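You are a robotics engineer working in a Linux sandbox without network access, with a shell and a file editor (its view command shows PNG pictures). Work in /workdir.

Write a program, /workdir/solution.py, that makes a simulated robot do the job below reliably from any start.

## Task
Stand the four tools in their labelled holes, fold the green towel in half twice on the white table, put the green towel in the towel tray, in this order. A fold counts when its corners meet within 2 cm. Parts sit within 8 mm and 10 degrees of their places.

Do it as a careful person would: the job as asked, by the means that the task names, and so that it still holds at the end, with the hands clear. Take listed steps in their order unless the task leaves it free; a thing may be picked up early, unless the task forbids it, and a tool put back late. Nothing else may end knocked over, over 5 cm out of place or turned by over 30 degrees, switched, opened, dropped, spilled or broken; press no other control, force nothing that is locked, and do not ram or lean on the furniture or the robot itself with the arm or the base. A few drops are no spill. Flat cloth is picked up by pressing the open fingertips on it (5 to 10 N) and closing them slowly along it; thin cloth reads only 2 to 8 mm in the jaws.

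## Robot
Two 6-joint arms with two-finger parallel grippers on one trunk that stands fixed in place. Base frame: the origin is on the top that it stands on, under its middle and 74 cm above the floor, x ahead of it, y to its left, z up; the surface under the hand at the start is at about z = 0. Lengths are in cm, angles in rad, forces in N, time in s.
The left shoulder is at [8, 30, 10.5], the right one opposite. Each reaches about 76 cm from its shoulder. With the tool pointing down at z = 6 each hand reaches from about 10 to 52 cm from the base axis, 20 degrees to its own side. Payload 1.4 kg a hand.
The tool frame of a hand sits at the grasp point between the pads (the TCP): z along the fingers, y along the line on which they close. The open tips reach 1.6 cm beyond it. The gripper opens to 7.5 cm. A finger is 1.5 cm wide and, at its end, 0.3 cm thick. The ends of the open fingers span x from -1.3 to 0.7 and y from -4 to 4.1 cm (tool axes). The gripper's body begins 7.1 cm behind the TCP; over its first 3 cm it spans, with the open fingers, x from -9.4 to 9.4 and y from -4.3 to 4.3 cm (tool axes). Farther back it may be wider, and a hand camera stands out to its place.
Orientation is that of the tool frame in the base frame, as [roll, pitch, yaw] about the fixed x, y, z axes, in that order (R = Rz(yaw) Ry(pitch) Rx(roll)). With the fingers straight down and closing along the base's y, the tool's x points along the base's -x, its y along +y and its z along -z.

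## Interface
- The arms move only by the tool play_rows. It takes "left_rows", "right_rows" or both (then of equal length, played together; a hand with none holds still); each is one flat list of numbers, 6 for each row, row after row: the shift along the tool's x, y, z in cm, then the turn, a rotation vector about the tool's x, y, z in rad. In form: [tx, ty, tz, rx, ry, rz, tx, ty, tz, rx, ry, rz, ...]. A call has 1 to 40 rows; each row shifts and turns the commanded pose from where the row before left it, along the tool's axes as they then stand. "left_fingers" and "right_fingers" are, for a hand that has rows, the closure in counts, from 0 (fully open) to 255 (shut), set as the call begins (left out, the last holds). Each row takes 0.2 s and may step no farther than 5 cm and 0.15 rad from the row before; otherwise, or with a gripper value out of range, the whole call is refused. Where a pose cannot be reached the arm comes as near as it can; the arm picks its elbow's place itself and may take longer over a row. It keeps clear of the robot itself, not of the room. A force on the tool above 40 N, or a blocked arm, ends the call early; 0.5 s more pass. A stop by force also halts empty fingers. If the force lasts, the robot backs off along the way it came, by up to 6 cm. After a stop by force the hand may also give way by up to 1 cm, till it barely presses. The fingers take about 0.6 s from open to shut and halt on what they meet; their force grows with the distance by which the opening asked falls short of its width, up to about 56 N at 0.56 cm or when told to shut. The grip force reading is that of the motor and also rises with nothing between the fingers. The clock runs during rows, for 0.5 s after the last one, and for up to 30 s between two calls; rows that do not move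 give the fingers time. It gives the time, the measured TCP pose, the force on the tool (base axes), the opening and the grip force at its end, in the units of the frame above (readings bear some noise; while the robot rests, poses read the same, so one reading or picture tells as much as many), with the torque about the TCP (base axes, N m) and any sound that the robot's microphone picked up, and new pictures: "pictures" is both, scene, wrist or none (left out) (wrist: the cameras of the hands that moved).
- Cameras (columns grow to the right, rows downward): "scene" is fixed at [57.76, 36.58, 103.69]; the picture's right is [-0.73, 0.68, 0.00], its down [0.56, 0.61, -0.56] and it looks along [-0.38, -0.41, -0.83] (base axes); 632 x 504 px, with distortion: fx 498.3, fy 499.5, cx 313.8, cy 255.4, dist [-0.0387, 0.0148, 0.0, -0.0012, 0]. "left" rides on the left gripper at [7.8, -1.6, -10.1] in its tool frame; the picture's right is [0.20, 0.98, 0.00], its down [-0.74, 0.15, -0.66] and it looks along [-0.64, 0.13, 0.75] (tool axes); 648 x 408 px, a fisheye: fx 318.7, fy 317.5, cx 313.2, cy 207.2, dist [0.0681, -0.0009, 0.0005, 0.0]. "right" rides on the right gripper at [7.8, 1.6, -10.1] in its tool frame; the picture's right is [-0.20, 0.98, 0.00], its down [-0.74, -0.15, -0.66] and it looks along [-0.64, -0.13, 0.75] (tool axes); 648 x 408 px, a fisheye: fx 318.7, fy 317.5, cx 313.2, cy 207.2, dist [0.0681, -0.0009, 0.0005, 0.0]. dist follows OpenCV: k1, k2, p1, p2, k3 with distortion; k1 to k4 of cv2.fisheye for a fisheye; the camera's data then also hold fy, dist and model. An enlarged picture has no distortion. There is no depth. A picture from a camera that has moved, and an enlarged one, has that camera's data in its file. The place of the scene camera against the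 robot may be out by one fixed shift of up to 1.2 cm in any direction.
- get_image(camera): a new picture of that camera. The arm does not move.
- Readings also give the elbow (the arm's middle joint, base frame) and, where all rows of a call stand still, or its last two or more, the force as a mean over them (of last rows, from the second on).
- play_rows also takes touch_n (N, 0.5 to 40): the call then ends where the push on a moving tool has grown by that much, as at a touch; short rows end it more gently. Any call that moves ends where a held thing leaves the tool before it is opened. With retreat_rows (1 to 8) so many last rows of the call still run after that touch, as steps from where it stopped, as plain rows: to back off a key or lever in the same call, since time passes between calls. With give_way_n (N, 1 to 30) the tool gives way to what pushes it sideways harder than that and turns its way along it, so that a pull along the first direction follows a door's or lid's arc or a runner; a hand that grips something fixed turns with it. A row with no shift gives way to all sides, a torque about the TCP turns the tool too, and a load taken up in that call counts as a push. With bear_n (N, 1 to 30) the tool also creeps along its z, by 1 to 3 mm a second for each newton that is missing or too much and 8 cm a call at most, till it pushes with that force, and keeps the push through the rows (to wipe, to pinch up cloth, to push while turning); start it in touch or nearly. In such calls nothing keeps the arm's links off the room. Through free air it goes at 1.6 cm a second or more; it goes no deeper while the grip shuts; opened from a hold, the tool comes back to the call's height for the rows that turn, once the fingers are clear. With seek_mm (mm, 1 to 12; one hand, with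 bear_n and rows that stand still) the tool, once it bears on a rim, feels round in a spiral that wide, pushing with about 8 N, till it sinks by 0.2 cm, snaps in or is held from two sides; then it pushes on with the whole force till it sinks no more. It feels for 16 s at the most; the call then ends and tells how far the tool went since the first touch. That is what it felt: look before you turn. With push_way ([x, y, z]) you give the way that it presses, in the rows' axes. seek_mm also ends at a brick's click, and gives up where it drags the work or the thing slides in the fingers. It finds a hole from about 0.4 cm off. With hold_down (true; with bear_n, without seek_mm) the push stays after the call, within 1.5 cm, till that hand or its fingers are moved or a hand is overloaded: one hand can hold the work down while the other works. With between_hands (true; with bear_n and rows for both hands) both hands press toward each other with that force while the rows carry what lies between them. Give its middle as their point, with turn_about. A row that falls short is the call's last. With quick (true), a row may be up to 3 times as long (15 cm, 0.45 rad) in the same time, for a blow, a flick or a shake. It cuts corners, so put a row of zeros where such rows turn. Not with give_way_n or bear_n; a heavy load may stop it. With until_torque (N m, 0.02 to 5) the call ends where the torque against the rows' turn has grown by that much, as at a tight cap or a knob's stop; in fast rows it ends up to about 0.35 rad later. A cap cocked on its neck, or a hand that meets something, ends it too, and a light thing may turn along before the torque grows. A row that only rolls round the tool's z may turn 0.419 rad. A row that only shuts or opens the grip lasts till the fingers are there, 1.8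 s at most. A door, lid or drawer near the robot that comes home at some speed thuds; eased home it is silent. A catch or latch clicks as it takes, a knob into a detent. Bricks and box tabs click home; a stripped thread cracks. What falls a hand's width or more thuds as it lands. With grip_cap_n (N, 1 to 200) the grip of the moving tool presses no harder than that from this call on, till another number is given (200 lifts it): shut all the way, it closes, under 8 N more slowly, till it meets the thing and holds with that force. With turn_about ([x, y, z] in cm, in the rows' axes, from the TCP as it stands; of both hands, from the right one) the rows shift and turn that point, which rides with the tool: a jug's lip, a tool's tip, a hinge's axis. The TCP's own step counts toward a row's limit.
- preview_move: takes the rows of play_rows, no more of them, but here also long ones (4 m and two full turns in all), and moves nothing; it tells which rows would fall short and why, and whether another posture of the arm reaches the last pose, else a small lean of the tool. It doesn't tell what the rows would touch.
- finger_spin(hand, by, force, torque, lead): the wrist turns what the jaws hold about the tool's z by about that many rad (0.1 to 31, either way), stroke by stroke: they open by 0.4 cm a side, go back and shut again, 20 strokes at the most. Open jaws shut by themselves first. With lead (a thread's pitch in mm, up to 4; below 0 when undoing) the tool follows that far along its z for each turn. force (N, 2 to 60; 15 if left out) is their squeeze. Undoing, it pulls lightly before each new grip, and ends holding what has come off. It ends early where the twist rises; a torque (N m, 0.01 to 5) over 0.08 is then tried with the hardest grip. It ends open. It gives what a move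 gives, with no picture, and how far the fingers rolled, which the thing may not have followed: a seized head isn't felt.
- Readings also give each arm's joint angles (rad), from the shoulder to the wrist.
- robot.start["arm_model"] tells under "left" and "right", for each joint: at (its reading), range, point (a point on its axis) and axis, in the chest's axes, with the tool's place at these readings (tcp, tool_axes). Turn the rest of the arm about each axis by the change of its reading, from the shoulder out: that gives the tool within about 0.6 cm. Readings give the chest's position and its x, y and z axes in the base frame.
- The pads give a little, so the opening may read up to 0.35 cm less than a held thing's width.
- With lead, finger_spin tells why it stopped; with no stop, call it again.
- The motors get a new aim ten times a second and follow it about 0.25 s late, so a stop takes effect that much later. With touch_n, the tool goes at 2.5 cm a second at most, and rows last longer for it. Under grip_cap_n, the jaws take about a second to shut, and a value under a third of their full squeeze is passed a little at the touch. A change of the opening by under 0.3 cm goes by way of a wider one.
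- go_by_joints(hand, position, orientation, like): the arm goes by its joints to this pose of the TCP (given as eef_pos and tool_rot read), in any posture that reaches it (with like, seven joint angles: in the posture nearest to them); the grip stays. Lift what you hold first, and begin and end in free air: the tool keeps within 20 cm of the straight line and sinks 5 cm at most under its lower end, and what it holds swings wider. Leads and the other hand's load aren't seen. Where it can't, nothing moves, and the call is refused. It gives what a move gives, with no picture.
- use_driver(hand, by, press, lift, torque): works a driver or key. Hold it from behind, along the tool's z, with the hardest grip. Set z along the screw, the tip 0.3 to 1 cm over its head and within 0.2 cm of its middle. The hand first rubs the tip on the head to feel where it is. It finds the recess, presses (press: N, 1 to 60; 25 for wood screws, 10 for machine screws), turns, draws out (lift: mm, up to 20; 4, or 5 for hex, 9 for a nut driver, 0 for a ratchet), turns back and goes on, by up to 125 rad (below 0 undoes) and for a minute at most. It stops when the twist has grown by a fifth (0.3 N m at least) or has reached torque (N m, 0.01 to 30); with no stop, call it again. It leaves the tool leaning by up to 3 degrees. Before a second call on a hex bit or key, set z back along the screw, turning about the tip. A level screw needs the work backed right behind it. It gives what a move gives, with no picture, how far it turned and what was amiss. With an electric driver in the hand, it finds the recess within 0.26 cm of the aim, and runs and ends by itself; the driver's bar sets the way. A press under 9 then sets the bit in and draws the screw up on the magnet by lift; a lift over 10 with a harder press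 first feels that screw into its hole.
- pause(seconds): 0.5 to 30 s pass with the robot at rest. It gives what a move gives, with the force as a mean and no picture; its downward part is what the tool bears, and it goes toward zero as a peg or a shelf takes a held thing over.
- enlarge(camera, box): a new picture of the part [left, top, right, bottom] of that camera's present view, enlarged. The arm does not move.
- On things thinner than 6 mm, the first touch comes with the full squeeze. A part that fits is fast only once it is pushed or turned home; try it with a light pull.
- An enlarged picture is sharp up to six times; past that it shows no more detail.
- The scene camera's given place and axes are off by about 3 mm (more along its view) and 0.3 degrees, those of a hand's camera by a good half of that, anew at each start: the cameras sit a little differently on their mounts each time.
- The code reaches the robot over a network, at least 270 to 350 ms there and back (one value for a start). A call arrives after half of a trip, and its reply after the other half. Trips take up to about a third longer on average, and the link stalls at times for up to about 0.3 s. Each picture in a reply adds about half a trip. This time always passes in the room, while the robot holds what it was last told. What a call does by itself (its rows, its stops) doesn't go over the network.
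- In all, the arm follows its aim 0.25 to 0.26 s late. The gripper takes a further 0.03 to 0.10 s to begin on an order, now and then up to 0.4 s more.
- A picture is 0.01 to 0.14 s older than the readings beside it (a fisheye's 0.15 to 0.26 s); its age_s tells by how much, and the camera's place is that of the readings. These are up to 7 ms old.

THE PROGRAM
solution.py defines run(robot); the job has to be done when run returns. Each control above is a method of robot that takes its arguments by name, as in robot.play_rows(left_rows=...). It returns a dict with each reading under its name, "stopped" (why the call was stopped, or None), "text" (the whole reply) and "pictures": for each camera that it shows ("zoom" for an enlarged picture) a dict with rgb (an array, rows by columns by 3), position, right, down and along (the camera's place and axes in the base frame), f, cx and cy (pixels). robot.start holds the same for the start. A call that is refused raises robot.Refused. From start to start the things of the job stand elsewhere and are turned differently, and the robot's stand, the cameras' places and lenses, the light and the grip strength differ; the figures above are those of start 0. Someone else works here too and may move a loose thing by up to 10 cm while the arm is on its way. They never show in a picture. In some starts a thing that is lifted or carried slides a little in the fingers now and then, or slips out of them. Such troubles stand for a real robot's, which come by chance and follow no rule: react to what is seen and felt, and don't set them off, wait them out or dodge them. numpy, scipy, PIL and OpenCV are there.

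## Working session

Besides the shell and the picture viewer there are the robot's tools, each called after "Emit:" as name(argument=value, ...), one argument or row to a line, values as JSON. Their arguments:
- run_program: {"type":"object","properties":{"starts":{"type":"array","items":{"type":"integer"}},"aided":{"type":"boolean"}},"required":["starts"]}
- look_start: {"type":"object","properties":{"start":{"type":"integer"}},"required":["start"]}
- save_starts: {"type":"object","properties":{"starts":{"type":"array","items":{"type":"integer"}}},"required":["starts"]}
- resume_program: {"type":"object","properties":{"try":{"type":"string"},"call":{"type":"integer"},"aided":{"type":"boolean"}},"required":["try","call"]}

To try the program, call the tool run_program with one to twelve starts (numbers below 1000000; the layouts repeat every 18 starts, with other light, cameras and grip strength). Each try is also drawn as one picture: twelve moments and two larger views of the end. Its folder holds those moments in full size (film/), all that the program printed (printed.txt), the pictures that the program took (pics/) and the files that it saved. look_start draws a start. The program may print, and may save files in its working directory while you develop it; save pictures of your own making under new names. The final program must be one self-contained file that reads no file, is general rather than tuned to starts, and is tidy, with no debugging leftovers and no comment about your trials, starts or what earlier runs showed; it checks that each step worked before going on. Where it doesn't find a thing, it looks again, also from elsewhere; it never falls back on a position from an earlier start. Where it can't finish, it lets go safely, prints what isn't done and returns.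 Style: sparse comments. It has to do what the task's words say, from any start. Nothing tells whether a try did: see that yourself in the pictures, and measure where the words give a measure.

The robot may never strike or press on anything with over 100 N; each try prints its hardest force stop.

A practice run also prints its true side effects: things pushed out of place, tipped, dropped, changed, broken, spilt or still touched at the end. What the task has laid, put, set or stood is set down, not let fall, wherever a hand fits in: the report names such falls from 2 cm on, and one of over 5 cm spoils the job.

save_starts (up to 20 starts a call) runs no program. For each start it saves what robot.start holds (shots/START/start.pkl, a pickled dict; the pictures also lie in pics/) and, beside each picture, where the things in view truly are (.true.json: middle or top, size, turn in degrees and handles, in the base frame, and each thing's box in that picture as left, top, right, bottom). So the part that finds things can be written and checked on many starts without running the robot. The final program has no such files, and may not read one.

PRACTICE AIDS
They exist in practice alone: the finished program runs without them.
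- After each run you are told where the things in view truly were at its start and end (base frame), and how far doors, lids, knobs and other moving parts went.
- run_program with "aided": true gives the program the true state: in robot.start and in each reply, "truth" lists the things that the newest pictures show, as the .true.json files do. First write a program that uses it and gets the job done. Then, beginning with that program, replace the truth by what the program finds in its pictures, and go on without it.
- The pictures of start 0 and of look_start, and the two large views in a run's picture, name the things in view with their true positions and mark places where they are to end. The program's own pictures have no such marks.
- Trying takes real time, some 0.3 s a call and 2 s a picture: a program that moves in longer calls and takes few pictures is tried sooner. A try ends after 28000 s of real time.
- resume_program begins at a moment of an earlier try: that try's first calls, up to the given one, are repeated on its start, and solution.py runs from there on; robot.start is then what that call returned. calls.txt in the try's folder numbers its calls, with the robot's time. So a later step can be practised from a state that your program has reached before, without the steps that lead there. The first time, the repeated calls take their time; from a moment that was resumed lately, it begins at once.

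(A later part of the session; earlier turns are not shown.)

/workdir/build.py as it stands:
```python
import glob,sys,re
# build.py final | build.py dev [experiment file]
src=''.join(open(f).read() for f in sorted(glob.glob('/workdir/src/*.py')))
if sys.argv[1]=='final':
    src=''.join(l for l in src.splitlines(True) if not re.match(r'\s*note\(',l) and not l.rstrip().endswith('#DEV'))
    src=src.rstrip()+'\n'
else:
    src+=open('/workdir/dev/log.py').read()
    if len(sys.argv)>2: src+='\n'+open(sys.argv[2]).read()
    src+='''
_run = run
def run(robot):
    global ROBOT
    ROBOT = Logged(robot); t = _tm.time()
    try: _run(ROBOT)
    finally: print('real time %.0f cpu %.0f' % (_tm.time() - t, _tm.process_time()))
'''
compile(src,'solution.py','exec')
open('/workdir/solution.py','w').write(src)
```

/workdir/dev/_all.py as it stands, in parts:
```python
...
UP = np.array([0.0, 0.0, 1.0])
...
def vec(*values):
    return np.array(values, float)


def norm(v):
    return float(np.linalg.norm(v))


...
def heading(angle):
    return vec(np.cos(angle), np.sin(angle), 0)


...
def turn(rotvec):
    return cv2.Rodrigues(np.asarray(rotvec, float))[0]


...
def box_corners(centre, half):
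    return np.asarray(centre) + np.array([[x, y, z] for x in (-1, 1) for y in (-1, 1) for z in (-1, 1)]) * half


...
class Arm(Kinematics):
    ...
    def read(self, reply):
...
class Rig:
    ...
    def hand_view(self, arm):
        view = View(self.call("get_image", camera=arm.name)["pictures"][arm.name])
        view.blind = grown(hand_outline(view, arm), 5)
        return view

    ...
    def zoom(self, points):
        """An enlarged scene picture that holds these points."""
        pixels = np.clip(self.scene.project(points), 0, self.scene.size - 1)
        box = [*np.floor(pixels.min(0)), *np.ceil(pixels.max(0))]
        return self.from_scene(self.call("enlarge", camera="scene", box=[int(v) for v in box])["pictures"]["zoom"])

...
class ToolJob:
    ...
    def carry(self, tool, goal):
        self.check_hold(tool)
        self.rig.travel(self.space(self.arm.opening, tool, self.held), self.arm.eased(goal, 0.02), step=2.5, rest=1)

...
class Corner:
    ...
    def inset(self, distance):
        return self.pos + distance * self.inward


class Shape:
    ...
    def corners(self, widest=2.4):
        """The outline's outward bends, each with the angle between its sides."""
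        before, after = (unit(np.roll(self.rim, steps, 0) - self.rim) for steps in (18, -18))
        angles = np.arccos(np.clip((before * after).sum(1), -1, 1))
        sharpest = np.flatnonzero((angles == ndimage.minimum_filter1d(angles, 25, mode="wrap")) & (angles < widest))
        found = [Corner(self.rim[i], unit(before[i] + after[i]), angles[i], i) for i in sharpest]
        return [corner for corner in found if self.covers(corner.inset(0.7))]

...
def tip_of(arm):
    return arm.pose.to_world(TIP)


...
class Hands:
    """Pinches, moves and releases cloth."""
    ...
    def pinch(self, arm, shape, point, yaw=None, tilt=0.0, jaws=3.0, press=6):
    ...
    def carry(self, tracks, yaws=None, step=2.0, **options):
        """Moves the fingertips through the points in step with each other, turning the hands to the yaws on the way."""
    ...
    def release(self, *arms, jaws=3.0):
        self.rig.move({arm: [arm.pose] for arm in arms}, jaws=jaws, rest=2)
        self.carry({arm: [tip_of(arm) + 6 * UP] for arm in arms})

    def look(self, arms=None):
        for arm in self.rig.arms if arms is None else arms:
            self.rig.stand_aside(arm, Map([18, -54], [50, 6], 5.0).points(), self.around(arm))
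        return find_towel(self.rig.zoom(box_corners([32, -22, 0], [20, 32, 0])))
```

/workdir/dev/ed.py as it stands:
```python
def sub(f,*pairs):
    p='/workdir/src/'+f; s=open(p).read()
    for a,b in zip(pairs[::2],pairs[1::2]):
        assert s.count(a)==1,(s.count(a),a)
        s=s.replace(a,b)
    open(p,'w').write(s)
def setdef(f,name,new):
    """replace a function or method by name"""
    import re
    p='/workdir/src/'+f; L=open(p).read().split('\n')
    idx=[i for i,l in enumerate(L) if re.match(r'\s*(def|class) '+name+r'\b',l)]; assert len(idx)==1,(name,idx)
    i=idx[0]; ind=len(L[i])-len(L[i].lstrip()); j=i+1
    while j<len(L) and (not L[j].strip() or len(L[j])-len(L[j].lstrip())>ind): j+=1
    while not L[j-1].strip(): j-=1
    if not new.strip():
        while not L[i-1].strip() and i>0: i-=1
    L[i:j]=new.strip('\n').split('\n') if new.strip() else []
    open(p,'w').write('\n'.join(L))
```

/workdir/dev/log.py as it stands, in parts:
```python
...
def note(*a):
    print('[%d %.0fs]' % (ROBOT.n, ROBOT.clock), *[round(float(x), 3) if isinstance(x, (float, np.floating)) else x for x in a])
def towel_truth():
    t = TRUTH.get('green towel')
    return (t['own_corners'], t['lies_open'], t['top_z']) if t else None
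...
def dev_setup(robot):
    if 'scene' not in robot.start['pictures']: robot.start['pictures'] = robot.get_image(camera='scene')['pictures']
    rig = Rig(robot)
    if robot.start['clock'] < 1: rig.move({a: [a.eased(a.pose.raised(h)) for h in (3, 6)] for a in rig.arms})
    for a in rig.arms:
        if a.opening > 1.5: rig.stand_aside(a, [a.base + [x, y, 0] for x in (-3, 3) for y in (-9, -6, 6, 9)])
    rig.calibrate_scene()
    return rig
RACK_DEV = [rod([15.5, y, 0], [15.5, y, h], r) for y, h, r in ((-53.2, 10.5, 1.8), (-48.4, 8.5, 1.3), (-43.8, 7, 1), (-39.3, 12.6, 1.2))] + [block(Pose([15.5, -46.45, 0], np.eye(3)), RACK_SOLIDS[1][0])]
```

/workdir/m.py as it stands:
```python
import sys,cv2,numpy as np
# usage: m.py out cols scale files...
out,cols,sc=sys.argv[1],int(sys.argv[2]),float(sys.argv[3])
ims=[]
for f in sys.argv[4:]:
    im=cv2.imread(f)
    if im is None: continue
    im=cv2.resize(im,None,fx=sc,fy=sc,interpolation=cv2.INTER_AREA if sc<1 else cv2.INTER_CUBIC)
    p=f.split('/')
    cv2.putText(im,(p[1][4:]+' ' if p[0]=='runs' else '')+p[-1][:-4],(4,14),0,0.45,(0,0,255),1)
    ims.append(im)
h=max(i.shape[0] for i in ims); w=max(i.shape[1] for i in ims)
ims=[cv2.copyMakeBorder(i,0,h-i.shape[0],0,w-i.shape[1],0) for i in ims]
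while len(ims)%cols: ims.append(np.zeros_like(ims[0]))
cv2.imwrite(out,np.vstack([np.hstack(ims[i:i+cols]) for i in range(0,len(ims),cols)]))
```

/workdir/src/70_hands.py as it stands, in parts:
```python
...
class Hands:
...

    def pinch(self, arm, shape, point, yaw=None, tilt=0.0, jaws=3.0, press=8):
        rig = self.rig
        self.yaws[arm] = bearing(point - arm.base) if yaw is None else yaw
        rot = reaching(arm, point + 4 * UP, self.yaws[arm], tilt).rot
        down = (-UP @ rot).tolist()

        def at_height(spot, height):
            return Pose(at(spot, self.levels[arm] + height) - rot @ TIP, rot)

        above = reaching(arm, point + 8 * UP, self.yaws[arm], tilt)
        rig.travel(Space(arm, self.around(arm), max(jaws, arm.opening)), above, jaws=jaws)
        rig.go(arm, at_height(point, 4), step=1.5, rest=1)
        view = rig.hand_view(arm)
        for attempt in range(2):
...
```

View /workdir/v/m.png

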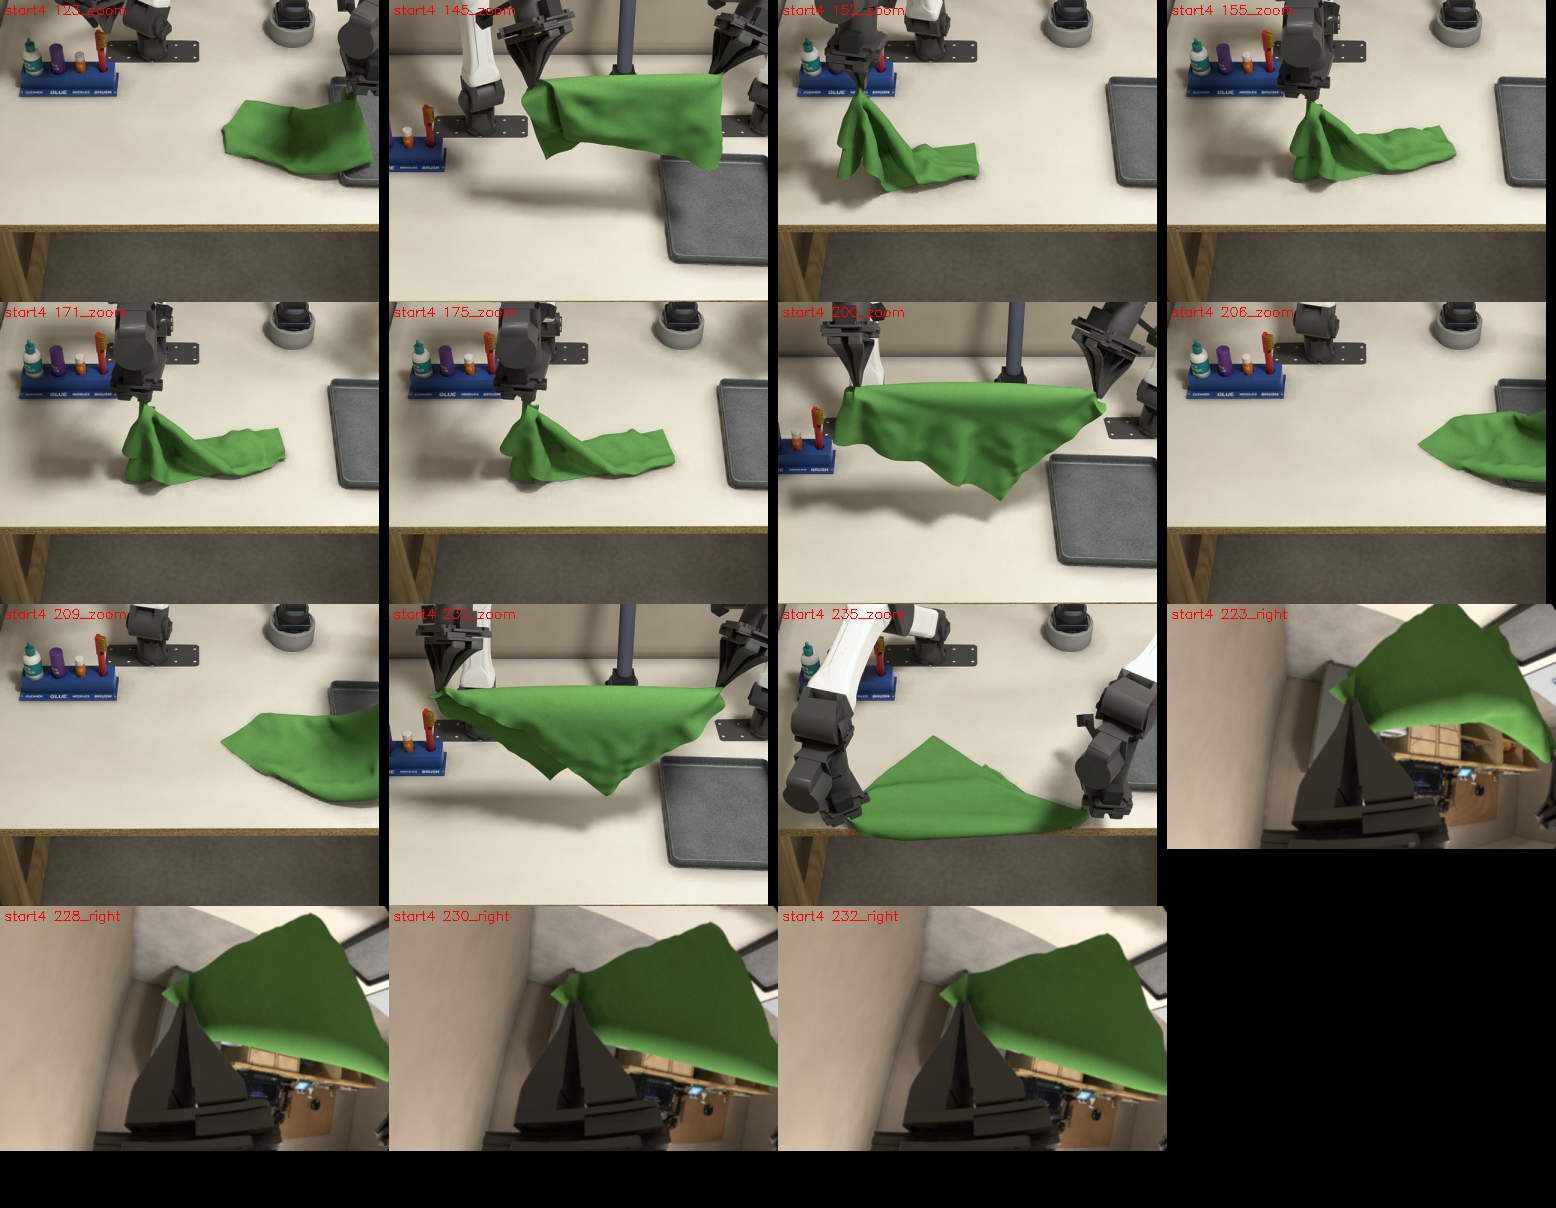

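```bash
cd /workdir && cat >> dev/log.py <<'E'

def show(s):
    cs = s.corners(); note(round(s.area), [(np.round(c.pos[:2], 1).tolist(), round(np.degrees(c.angle))) for c in cs], towel_truth()); return cs
def dev_hands(rig):
    H = Hands(rig, RACK_DEV)
    for a in rig.arms: H.yaws[a] = a.joints[0] - a.joints[5]
    return H
E
cat > dev/e6.py <<'E'
def run(robot):
    rig = dev_setup(robot); L, R = rig.arms; H = dev_hands(rig); note(H.yaws.values())
    H.release(R)
    s = H.look([R]); cs = show(s)
    c = min(cs, key=lambda c: c.pos[0])
    H.pinch(R, s, c.inset(2.8))
    assert R.opening > 0.08
    H.carry({L: [tip_of(L) + 10 * UP, vec(44, -1, 33)], R: [tip_of(R) + 10 * UP, vec(44, -32, 33)]}, rest=3)
    for d in (33, 34, 35, 36):
        r = H.carry({L: [vec(44, -1, 33)], R: [vec(44, -1 - d, 33)]}, step=0.3, touch_n=6)
        note("stretch", norm(tip_of(L) - tip_of(R)), r["stopped"])
    rig.zoom(box_corners([44, -17, 16], [8, 26, 18]))
    way = [(50, 31), (46, 25), (36, 18), (25, 9), (20, 3), (19.5, 0.8)]
    H.carry({L: [vec(x, 1, z) for x, z in way], R: [vec(x, -33.5, z) for x, z in way]}, {L: H.yaws[L], R: -1.2})
    s = H.look([]); cs = show(s)
    rig.hand_view(L); rig.hand_view(R)
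    H.release(L, R)
    rig.hand_view(L); rig.hand_view(R)
    s = H.look(); cs = show(s)
E
python3 build.py dev dev/e6.py; tail -2 runs/012_start4/calls.txt | cut -c1-150
```

```text
195 437.0 s enlarge
196 437.6 s get_image
```

Emit:
resume_program(
  try="012_start4",
  call=196,
  aided=true,
)

```text
start 4: the program crashed; ended at 447 s after 5 calls; force stops 0; side effects: tw towel is still touched; picture: runs/013_start4/film.png
truly, at the start (base frame, cm): plate cleaner bottle middle [26.1, -28.1, 5.8], turned 116.0 degrees; bed glue tube middle [33.8, -38.1, 4.6], turned 105.0 degrees; nozzle needle tube middle [26.3, -47.2, 3.7], turned 93.0 degrees; nozzle brush middle [32.8, -53.0, 1.0], turned -110.0 degrees; green towel middle [26.6, -9.2, 1.6], its own corners [[21.3, -13.7, 0.1], [30.3, -19.5, 1.0], [28.5, 3.7, 0.1], [23.9, 1.1, 0.1]], 24% lying open; white table top [15.5, -14.0, 0.0], turned -90.0 degrees; tray top [30.0, 16.4, 0.4], turned 87.0 degrees; red motor plug middle [35.3, 43.8, 0.6], turned -180.0 degrees; towel tray middle [30.0, 16.4, 1.3], turned 87.0 degrees; blue motor plug middle [40.0, 48.8, 0.6], turned -180.0 degrees; green motor plug middle [25.9, 44.8, 0.6], turned -180.0 degrees; yellow motor plug middle [30.6, 49.8, 0.6], turned -180.0 degrees
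truly, at the end (base frame, cm): plate cleaner bottle middle [15.6, -53.2, 6.2], turned 45.0 degrees; bed glue tube middle [15.5, -48.3, 5.0], turned 55.0 degrees; nozzle needle tube middle [15.6, -43.8, 4.1], turned 63.0 degrees; nozzle brush middle [15.4, -39.3, 6.9], turned -17.0 degrees; green towel middle [51.1, -0.4, -19.5], its own corners [[43.9, -3.2, -30.0], [52.7, 2.7, -41.9], [50.0, -6.0, -23.8], [46.7, -1.4, 0.1]], 13% lying open; white table top [15.5, -14.0, 0.0], turned -90.0 degrees; tray top [30.0, 16.4, 0.4], turned 87.0 degrees; towel tray middle [30.0, 16.4, 1.3], turned 87.0 degrees
[1 0s] scene shift [ 0.47 -0.04  0.45] [True, True]
[1 0s] dict_values([np.float64(0.10299999999999998), np.float64(0.5529999999999999)])
[3 442s] carried [(array([ 46.98, -46.96,   7.39]), 2.97, array([-1.1,  1.1, -0.1]))] ([[45.2, -16.6, -27.2], [52.3, -17.2, -37.2], [53.1, -9.4, -22.5], [46.7, -1.4, 0.1]], 0.2, 2.1)
[3 442s] route 0 0 0 1.753
real time 27 cpu 1
Traceback (most recent call last):
  File "solution.py", line 1423, in run
    try: _run(ROBOT)
         ~~~~^^^^^^^
  File "solution.py", line 1402, in run
    s = H.look([R]); cs = show(s)
                          ~~~~^^^
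  File "solution.py", line 1393, in show
    cs = s.corners(); note(round(s.area), [(np.round(c.pos[:2], 1).tolist(), round(np.degrees(c.angle))) for c in cs], towel_truth()); return cs
         ^^^^^^^^^
AttributeError: 'NoneType' object has no attribute 'corners'
```

```bash
cd /workdir && cat > dev/e6.py <<'E'
def run(robot):
    rig = dev_setup(robot); L, R = rig.arms; H = dev_hands(rig); note(H.yaws.values())
    way = [(44, 27), (44, 23), (39, 18), (30, 9), (24, 3), (23, 0.8)]
    H.carry({L: [vec(x - 2, 2, z) for x, z in way], R: [vec(x + 4, -39.5, z) for x, z in way]}, {L: -0.6, R: 0.4})
    H.release(R)
    s = H.look([R]); cs = show(s)
    c = min([c for c in cs if c.pos[0] > 35], key=lambda c: c.pos[1])
    H.pinch(R, s, c.inset(2.8))
    assert R.opening > 0.08
    H.carry({L: [tip_of(L) + 10 * UP, vec(44, -1, 33)], R: [tip_of(R) + 10 * UP, vec(44, -32, 33)]}, {L: -1.1, R: H.yaws[R] - 0.6}, rest=3)
    for d in (33, 34, 35, 36):
        r = H.carry({L: [vec(44, -1, 33)], R: [vec(44, -1 - d, 33)]}, step=0.3, touch_n=6)
        note("stretch", norm(tip_of(L) - tip_of(R)), r["stopped"])
    rig.zoom(box_corners([44, -17, 16], [8, 26, 18]))
    way = [(50, 31), (46, 25), (36, 18), (26, 9), (21, 3), (20.5, 0.8)]
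    H.carry({L: [vec(x, 1, z) for x, z in way], R: [vec(x, -33, z) for x, z in way]})
    s = H.look([]); cs = show(s)
    rig.hand_view(L); rig.hand_view(R)
    H.release(L, R)
    rig.hand_view(L); rig.hand_view(R)
    s = H.look(); cs = show(s)
E
python3 build.py dev dev/e6.py; tail -5 runs/012_start4/calls.txt | cut -c1-150
```

```text
192 430.3 s get_image
193 430.8 s enlarge
194 436.7 s play_rows
195 437.0 s enlarge
196 437.6 s get_image
```

Emit:
resume_program(
  try="012_start4",
  call=193,
  aided=true,
)

```text
start 4: the program ran to its end; ended at 492 s after 31 calls; force stops 0; side effects: none; picture: runs/014_start4/film.png
truly, at the start (base frame, cm): plate cleaner bottle middle [26.1, -28.1, 5.8], turned 116.0 degrees; bed glue tube middle [33.8, -38.1, 4.6], turned 105.0 degrees; nozzle needle tube middle [26.3, -47.2, 3.7], turned 93.0 degrees; nozzle brush middle [32.8, -53.0, 1.0], turned -110.0 degrees; green towel middle [26.6, -9.2, 1.6], its own corners [[21.3, -13.7, 0.1], [30.3, -19.5, 1.0], [28.5, 3.7, 0.1], [23.9, 1.1, 0.1]], 24% lying open; white table top [15.5, -14.0, 0.0], turned -90.0 degrees; tray top [30.0, 16.4, 0.4], turned 87.0 degrees; red motor plug middle [35.3, 43.8, 0.6], turned -180.0 degrees; towel tray middle [30.0, 16.4, 1.3], turned 87.0 degrees; blue motor plug middle [40.0, 48.8, 0.6], turned -180.0 degrees; green motor plug middle [25.9, 44.8, 0.6], turned -180.0 degrees; yellow motor plug middle [30.6, 49.8, 0.6], turned -180.0 degrees
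truly, at the end (base frame, cm): plate cleaner bottle middle [15.6, -53.2, 6.2], turned 45.0 degrees; bed glue tube middle [15.5, -48.3, 5.0], turned 55.0 degrees; nozzle needle tube middle [15.6, -43.8, 4.1], turned 63.0 degrees; nozzle brush middle [15.4, -39.3, 6.9], turned -17.0 degrees; green towel middle [26.3, -20.8, 0.8], its own corners [[23.5, -33.4, 2.1], [43.7, -33.8, 1.0], [31.7, -25.8, 1.7], [23.3, 1.5, 0.1]], 36% lying open; white table top [15.5, -14.0, 0.0], turned -90.0 degrees; tray top [30.0, 16.4, 0.4], turned 87.0 degrees; towel tray middle [30.0, 16.4, 1.3], turned 87.0 degrees; green motor plug middle [25.9, 44.8, 0.6], turned -180.0 degrees; red motor plug middle [35.3, 43.8, 0.6], turned -180.0 degrees; yellow motor plug middle [30.6, 49.8, 0.6], turned -180.0 degrees
 0.1, 1.8]))] ([[45.6, -33.0, 32.6], [42.4, -35.3, 4.8], [46.3, -24.8, 18.1], [45.8, -0.2, 31.0]], 0.19, 33.4)
[16 469s] stretch 30.247 stopped in row 2 (left hand): the force on the tool changed by as much as was asked; the commanded pose now lies on the row's line, as far along as the tool got
[17 470s] carried [(array([43.9 , -1.79, 31.71]), 0.17, array([ 2.6, -2.3,  3.4])), (array([ 44.37, -31.82,  30.39]), 0.17, array([ 2.2, -0.2,  2.6]))] ([[45.6, -33.0, 32.3], [42.3, -35.5, 4.5], [46.0, -24.9, 17.7], [45.8, -0.4, 30.6]], 0.19, 33.0)
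[17 470s] stretch 30.063 stopped in row 2 (right hand): the force on the tool changed by as much as was asked; the commanded pose now lies on the row's line, as far along as the tool got
[18 471s] carried [(array([43.93, -1.84, 31.62]), 0.17, array([ 1. , -1.9,  1.5])), (array([ 44.24, -31.83,  30.49]), 0.17, array([-0.7,  0.5, -1.5]))] ([[45.5, -33.0, 32.4], [42.5, -35.7, 4.7], [46.0, -25.0, 17.6], [45.8, -0.5, 30.6]], 0.19, 33.0)
[18 471s] stretch 30.013 stopped in row 2 (right hand): the force on the tool changed by as much as was asked; the commanded pose now lies on the row's line, as far along as the tool got
[19 473s] carried [(array([43.91, -1.92, 31.61]), 0.17, array([0.6, 0.1, 1.4])), (array([ 44.17, -31.93,  30.52]), 0.17, array([ 1.1, -0.8,  1.9]))] ([[45.4, -33.1, 32.4], [42.4, -35.7, 4.6], [45.7, -25.0, 17.7], [45.8, -0.5, 30.6]], 0.19, 32.9)
[19 473s] stretch 30.033 stopped in row 3 (left hand): the force on the tool changed by as much as was asked; the commanded pose now lies on the row's line, as far along as the tool got
[21 479s] carried [(array([20.95,  0.17,  1.03]), 0.17, array([ 0.2, -2.3,  1.5])), (array([ 20.86, -32.19,   1.08]), 0.17, array([1. , 0.8, 0.9]))] ([[23.5, -33.4, 2.0], [43.8, -33.8, 1.1], [31.8, -25.9, 1.7], [22.7, 1.7, 0.1]], 0.36, 3.0)
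[22 479s] 432 [([22.0, -34.3], 136), ([42.7, -33.8], 50), ([22.7, 1.2], 75)] ([[23.5, -33.4, 2.0], [43.8, -33.8, 1.1], [31.8, -25.9, 1.8], [22.6, 1.7, 0.1]], 0.36, 3.0)
[26 484s] carried [(array([20.7 ,  0.52,  6.19]), 2.99, array([ 0.2, -0.2,  0.1])), (array([ 20.56, -32.25,   6.81]), 2.97, array([ 0.2, -0.6, -0.5]))] ([[23.5, -33.4, 2.1], [43.7, -33.8, 1.0], [31.7, -25.8, 1.7], [23.3, 1.5, 0.1]], 0.36, 3.0)
[28 484s] route 0 0 0 3.808
[29 489s] route 0 0 0 0.731
[31 491s] 438 [([19.8, -34.1], 112), ([42.6, -33.7], 50), ([23.8, 1.0], 94)] ([[23.5, -33.4, 2.1], [43.7, -33.8, 1.0], [31.7, -25.8, 1.7], [23.3, 1.5, 0.1]], 0.36, 3.0)
real time 134 cpu 2
```

```bash
cd /workdir && grep -v "route\|match" runs/014_start4/printed.txt | sed -n 3,9p | cut -c1-300; python3 m.py v/m.png 4 0.6 $(ls runs/014_start4/pics/*.png | grep -v scene | sed -n '1,6p;8,9p')
```

```text
[3 438s] carried [(array([21.66,  2.26,  0.7 ]), 0.17, array([-0.8,  2.7,  0.2])), (array([ 27.02, -41.29,   1.33]), 0.17, array([2.1, 0.5, 1.9]))] ([[44.3, -24.1, 0.2], [26.8, -42.6, 0.1], [46.3, -12.2, 0.4], [22.2, 4.3, 0.1]], 0.54, 3.4)
[5 442s] carried [(array([ 26.82, -41.53,   7.02]), 2.97, array([ 0.5,  0.9, -0.7]))] ([[44.1, -23.9, 0.2], [27.3, -41.6, 0.1], [46.3, -11.5, 0.4], [22.1, 4.3, 0.1]], 0.55, 2.8)
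[7 445s] 680 [([26.5, -41.3], 80), ([43.9, -23.9], 94), ([46.1, -11.6], 98), ([22.4, 3.9], 65)] ([[44.1, -23.9, 0.2], [27.3, -41.6, 0.1], [46.3, -11.5, 0.4], [22.1, 4.3, 0.1]], 0.55, 2.8)
[12 456s] touch right [ 0.08 -0.01  0.07] [1.02 0.21 5.72]
[13 460s] shut 0.26
[14 462s] pinched right 0.17 [ 41.03 -23.41   0.01] [-1.93 -0.01  8.72] ([[43.9, -23.1, 1.0], [27.6, -41.6, 0.1], [46.4, -11.4, 0.4], [22.1, 4.3, 0.1]], 0.54, 2.7)
[15 467s] carried [(array([43.89, -1.58, 32.29]), 0.17, array([ 0.64, -1.22,  1.09])), (array([ 44.49, -31.74,  30.8 ]), 0.17, array([1.96, 0.38, 2.12]))] ([[45.7, -32.8, 32.8], [42.4, -35.1, 4.9], [46.4, -24.6, 18.1], [45.8, -0.3, 31.3]], 0.19, 33.6)
```

View /workdir/v/m.png

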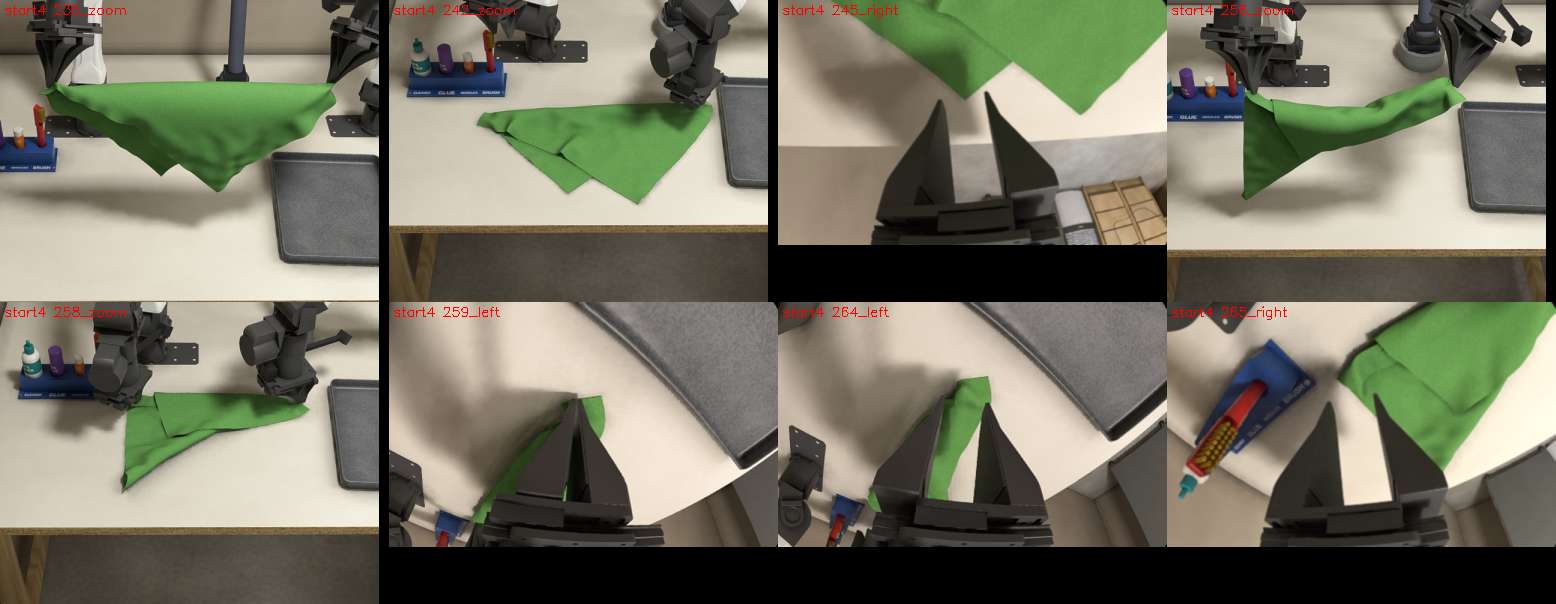

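```bash
cd /workdir && cat > dev/e6.py <<'E'
def run(robot):
    rig = dev_setup(robot); L, R = rig.arms; H = dev_hands(rig)
    s = H.look([]); cs = show(s)
    H.release(L)
    s = H.look([L]); cs = show(s)
    c = max([c for c in cs if c.pos[0] > 35], key=lambda c: c.pos[1])
    H.pinch(L, s, c.inset(2.8), yaw=-1.2)
    assert L.opening > 0.08
    H.carry({L: [tip_of(L) + 10 * UP, vec(26, 1, 33)], R: [tip_of(R) + 10 * UP, vec(26, -33, 33)]}, {L: -0.46, R: 1.39}, rest=3)
    rig.zoom(box_corners([26, -17, 16], [8, 26, 18]))
    way = [(20, 31), (20, 27), (23, 23), (31, 17), (39, 9), (43.5, 3), (44, 0.5)]
    H.carry({L: [vec(x, 1, z) for x, z in way], R: [vec(x, -33, z) for x, z in way]})
    s = H.look([]); cs = show(s)
    rig.hand_view(L); rig.hand_view(R)
    H.release(L, R)
    rig.hand_view(L); rig.hand_view(R)
    s = H.look(); cs = show(s)
E
python3 build.py dev dev/e6.py; grep -n "^19[4-8] " runs/014_start4/calls.txt | cut -c1-150
```

```text
194:194 431.3 s get_image
195:195 431.9 s get_image
196:196 438.4 s play_rows
197:197 440.1 s play_rows
198:198 441.9 s play_rows
```

Emit:
resume_program(
  try="014_start4",
  call=196,
  aided=true,
)

```text
start 4: the program crashed; ended at 478 s after 23 calls; force stops 0; side effects: tw towel is still touched; picture: runs/015_start4/film.png
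truly, at the start (base frame, cm): plate cleaner bottle middle [26.1, -28.1, 5.8], turned 116.0 degrees; bed glue tube middle [33.8, -38.1, 4.6], turned 105.0 degrees; nozzle needle tube middle [26.3, -47.2, 3.7], turned 93.0 degrees; nozzle brush middle [32.8, -53.0, 1.0], turned -110.0 degrees; green towel middle [26.6, -9.2, 1.6], its own corners [[21.3, -13.7, 0.1], [30.3, -19.5, 1.0], [28.5, 3.7, 0.1], [23.9, 1.1, 0.1]], 24% lying open; white table top [15.5, -14.0, 0.0], turned -90.0 degrees; tray top [30.0, 16.4, 0.4], turned 87.0 degrees; red motor plug middle [35.3, 43.8, 0.6], turned -180.0 degrees; towel tray middle [30.0, 16.4, 1.3], turned 87.0 degrees; blue motor plug middle [40.0, 48.8, 0.6], turned -180.0 degrees; green motor plug middle [25.9, 44.8, 0.6], turned -180.0 degrees; yellow motor plug middle [30.6, 49.8, 0.6], turned -180.0 degrees
truly, at the end (base frame, cm): plate cleaner bottle middle [15.6, -53.2, 6.2], turned 45.0 degrees; bed glue tube middle [15.5, -48.3, 5.0], turned 55.0 degrees; nozzle needle tube middle [15.6, -43.8, 4.1], turned 63.0 degrees; nozzle brush middle [15.4, -39.3, 6.9], turned -17.0 degrees; green towel middle [31.2, -19.9, 0.5], its own corners [[44.5, -24.4, 0.2], [26.7, -42.7, 0.1], [47.7, -12.1, 0.2], [22.0, 2.1, 0.1]], 56% lying open; white table top [15.5, -14.0, 0.0], turned -90.0 degrees; tray top [30.0, 16.4, 0.4], turned 87.0 degrees; towel tray middle [30.0, 16.4, 1.3], turned 87.0 degrees
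[2 0s] scene shift [0.17 0.04 0.18] [True, True]
[3 0s] 654 [([25.4, -35.5], 125), ([28.8, -39.3], 67), ([44.0, -23.8], 96), ([45.9, -12.3], 96), ([22.5, 4.1], 62)] ([[44.3, -24.1, 0.2], [26.8, -42.6, 0.1], [46.3, -12.2, 0.4], [22.2, 4.3, 0.1]], 0.54, 3.4)
[5 444s] carried [(array([21.46,  2.75,  6.26]), 2.93, array([-0.6,  0.2, -1.3]))] ([[44.5, -24.4, 0.2], [26.8, -42.6, 0.1], [46.2, -12.0, 0.4], [20.7, 1.7, 0.1]], 0.55, 2.6)
[5 444s] route 0 0 0 3.924
[7 447s] 650 [([25.5, -35.8], 127), ([28.8, -39.3], 73), ([44.2, -24.3], 97), ([45.9, -12.1], 96), ([21.3, 1.7], 112), ([19.2, -2.4], 132)] ([[44.5, -24.4, 0.2], [26.8, -42.6, 0.1], [46.2, -12.0, 0.4], [20.7, 1.7, 0.1]], 0.55, 2.6)
[7 447s] route 0 0 0 4.534
[10 455s] match [ 0.4 -0.7] 0.955
[15 464s] touch left [ 0.48 -0.46  0.86] [ 1.5  -2.05  4.65]
[15 464s] match [-0.2 -0.1] 0.954
[21 473s] touch left [ 0.24 -0.39  0.82] [ 2.6  -2.93  3.49]
[22 477s] shut 0.02
[23 478s] pinched left 0.02 [ 43.44 -13.56   0.57] [ 0.11 -0.43  6.05] ([[44.5, -24.4, 0.2], [26.7, -42.7, 0.1], [47.7, -12.1, 0.2], [22.0, 2.1, 0.1]], 0.56, 2.5)
real time 71 cpu 1
Traceback (most recent call last):
  File "solution.py", line 1421, in run
    try: _run(ROBOT)
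         ~~~~^^^^^^^
  File "solution.py", line 1406, in run
    assert L.opening > 0.08
           ^^^^^^^^^^^^^^^^
AssertionError
```

```bash
cd /workdir && python3 - <<'E'
exec(open('/workdir/dev/ed.py').read())
sub('70_hands.py','jaws=3.0, press=8):','jaws=3.0, press=8, lean=0.0):','''self.yaws[arm], tilt).rot
''','''self.yaws[arm], tilt).rot
        rot = turn(lean * heading(self.yaws[arm])) @ rot
''','< 0.45','< 0.95')
E
cat > dev/e6.py <<'E'
def run(robot):
    rig = dev_setup(robot); L, R = rig.arms; H = dev_hands(rig)
    H.carry({L: [tip_of(L) + [-6, 0, 1]], R: [tip_of(R) + [-2, 0, 1]]})
    H.release(L)
    for lean in (0, 0.07, -0.07, 0.12, -0.12):
        s = H.look([L]); cs = show(s)
        c = max([c for c in cs if c.pos[0] > 33], key=lambda c: c.pos[1])
        H.pinch(L, s, c.inset(2.8), lean=lean, jaws=2.5, press=10)
        if L.opening > 0.08: break
        H.release(L)
    H.carry({L: [tip_of(L) + 10 * UP, vec(26, 1, 33)], R: [tip_of(R) + 10 * UP, vec(26, -33, 33)]}, {L: -0.2, R: 1.39}, rest=3)
    rig.zoom(box_corners([26, -17, 16], [8, 26, 18]))
    way = [(20, 31), (20, 27), (23, 23), (31, 17), (39, 9), (43.5, 3), (44, 0.5)]
    H.carry({L: [vec(x, 1, z) for x, z in way], R: [vec(x, -33, z) for x, z in way]})
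    s = H.look([]); cs = show(s)
    rig.hand_view(L); rig.hand_view(R)
    H.release(L, R)
    rig.hand_view(L); rig.hand_view(R)
    s = H.look(); cs = show(s)
E
python3 build.py dev dev/e6.py
```

```text
(no output)
```

Emit:
resume_program(
  try="014_start4",
  call=196,
  aided=true,
)

```text
start 4: the program ran to its end; ended at 628 s after 92 calls; force stops 0; side effects: none; picture: runs/016_start4/film.png
truly, at the start (base frame, cm): plate cleaner bottle middle [26.1, -28.1, 5.8], turned 116.0 degrees; bed glue tube middle [33.8, -38.1, 4.6], turned 105.0 degrees; nozzle needle tube middle [26.3, -47.2, 3.7], turned 93.0 degrees; nozzle brush middle [32.8, -53.0, 1.0], turned -110.0 degrees; green towel middle [26.6, -9.2, 1.6], its own corners [[21.3, -13.7, 0.1], [30.3, -19.5, 1.0], [28.5, 3.7, 0.1], [23.9, 1.1, 0.1]], 24% lying open; white table top [15.5, -14.0, 0.0], turned -90.0 degrees; tray top [30.0, 16.4, 0.4], turned 87.0 degrees; red motor plug middle [35.3, 43.8, 0.6], turned -180.0 degrees; towel tray middle [30.0, 16.4, 1.3], turned 87.0 degrees; blue motor plug middle [40.0, 48.8, 0.6], turned -180.0 degrees; green motor plug middle [25.9, 44.8, 0.6], turned -180.0 degrees; yellow motor plug middle [30.6, 49.8, 0.6], turned -180.0 degrees
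truly, at the end (base frame, cm): plate cleaner bottle middle [15.6, -53.2, 6.2], turned 45.0 degrees; bed glue tube middle [15.5, -48.3, 5.0], turned 55.0 degrees; nozzle needle tube middle [15.6, -43.8, 4.1], turned 63.0 degrees; nozzle brush middle [15.4, -39.3, 6.9], turned -17.0 degrees; green towel middle [27.9, -28.4, 1.3], its own corners [[24.2, -31.9, 0.1], [45.8, -33.7, 0.1], [30.8, -36.3, 0.1], [25.2, -9.8, 0.1]], 39% lying open; white table top [15.5, -14.0, 0.0], turned -90.0 degrees; tray top [30.0, 16.4, 0.4], turned 87.0 degrees; towel tray middle [30.0, 16.4, 1.3], turned 87.0 degrees; green motor plug middle [25.9, 44.8, 0.6], turned -180.0 degrees; red motor plug middle [35.3, 43.8, 0.6], turned -180.0 degrees; yellow motor plug middle [30.6, 49.8, 0.6], turned -180.0 degrees
uch left [ 0.53 -0.73  0.76] [ 1.79 -2.37  4.93]
[51 544s] match [-0.2 -0.5] 0.953
[57 553s] touch left [ 0.66 -0.84  0.81] [ 2.51 -3.58  4.27]
[58 557s] shut 0.0
[59 558s] pinched left 0.0 [ 42.83 -14.27   0.56] [-0.3  -0.13  7.92] ([[42.0, -23.0, 0.2], [25.0, -43.2, 1.6], [46.9, -12.2, 0.1], [21.0, 2.4, 0.1]], 0.57, 3.2)
[61 562s] carried [(array([ 42.73, -13.54,   3.35]), 3.01, array([-2.5,  3.5, -0.5]))] ([[42.0, -23.0, 0.2], [25.0, -43.2, 1.6], [46.4, -12.4, 0.1], [21.1, 2.4, 0.1]], 0.56, 3.2)
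[61 562s] route 0 0 0 4.112
[63 567s] 683 [([26.4, -40.7], 79), ([41.6, -23.1], 134), ([46.1, -12.3], 92), ([21.5, 2.2], 90), ([17.2, -5.6], 132)] ([[42.0, -23.0, 0.2], [25.0, -43.2, 1.6], [46.4, -12.4, 0.1], [21.1, 2.4, 0.1]], 0.56, 3.2)
[63 567s] route 0 0 0 4.17
[66 575s] match [-0.1 -0.4] 0.956
[69 582s] touch left [ 0.66 -0.79  0.81] [ 3.31 -3.46  3.62]
[69 582s] match [-0.1 -0.4] 0.956
[75 590s] touch left [ 0.74 -0.79  0.8 ] [ 2.9  -2.8   3.97]
[76 595s] shut 0.0
[77 596s] pinched left 0.0 [ 44.74 -15.     0.59] [-0.52  1.14  8.8 ] ([[42.0, -23.0, 0.1], [25.0, -43.2, 1.6], [47.2, -15.5, 0.1], [23.7, 2.7, 0.1]], 0.55, 3.2)
[79 600s] carried [(array([ 43.82, -14.  ,   1.68]), 3.0, array([ 4.2, -5.8,  1. ]))] ([[42.0, -23.1, 0.1], [25.0, -43.2, 1.6], [47.7, -14.2, 0.1], [24.3, 2.7, 0.1]], 0.56, 3.2)
[80 606s] carried [(array([25.81,  1.2 , 33.09]), 3.0, array([ 1.29, -0.8 ,  2.06])), (array([ 25.85, -33.25,  32.65]), 0.17, array([ 0.36, -0.55, -1.29]))] ([[28.3, -31.2, 5.6], [27.3, -34.5, 32.3], [33.1, -35.2, 0.1], [24.9, -9.4, 0.1]], 0.28, 33.0)
[82 612s] carried [(array([44.23,  0.78,  1.49]), 3.0, array([ 4.7, -3.2,  2.3])), (array([ 44.72, -32.7 ,   1.54]), 0.17, array([-0.2, -0.5,  0.7]))] ([[24.1, -31.9, 0.1], [46.3, -33.6, 0.6], [30.8, -36.3, 0.1], [25.2, -9.8, 0.1]], 0.39, 4.3)
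[83 612s] 184 [([15.2, -25.5], 86), ([32.3, -24.9], 91), ([25.3, -10.0], 89)] ([[24.1, -31.9, 0.1], [46.3, -33.6, 0.6], [30.8, -36.3, 0.1], [25.2, -9.8, 0.1]], 0.39, 4.3)
[87 617s] carried [(array([44.18,  0.92,  6.23]), 3.0, array([-3.2,  2.3, -0.9])), (array([ 44.44, -32.73,   6.63]), 2.98, array([-0.8,  0.1, -0.2]))] ([[24.2, -31.9, 0.1], [45.8, -33.7, 0.1], [30.8, -36.3, 0.1], [25.2, -9.8, 0.1]], 0.39, 3.9)
[89 617s] route 0 0 0 4.391
[90 623s] route 0 0 0 2.858
[92 627s] 476 [([17.3, -36.5], 125), ([45.4, -33.4], 78), ([25.2, -10.1], 90), ([13.6, -22.2], 130)] ([[24.2, -31.9, 0.1], [45.8, -33.7, 0.1], [30.8, -36.3, 0.1], [25.2, -9.8, 0.1]], 0.39, 3.9)
real time 349 cpu 3
```

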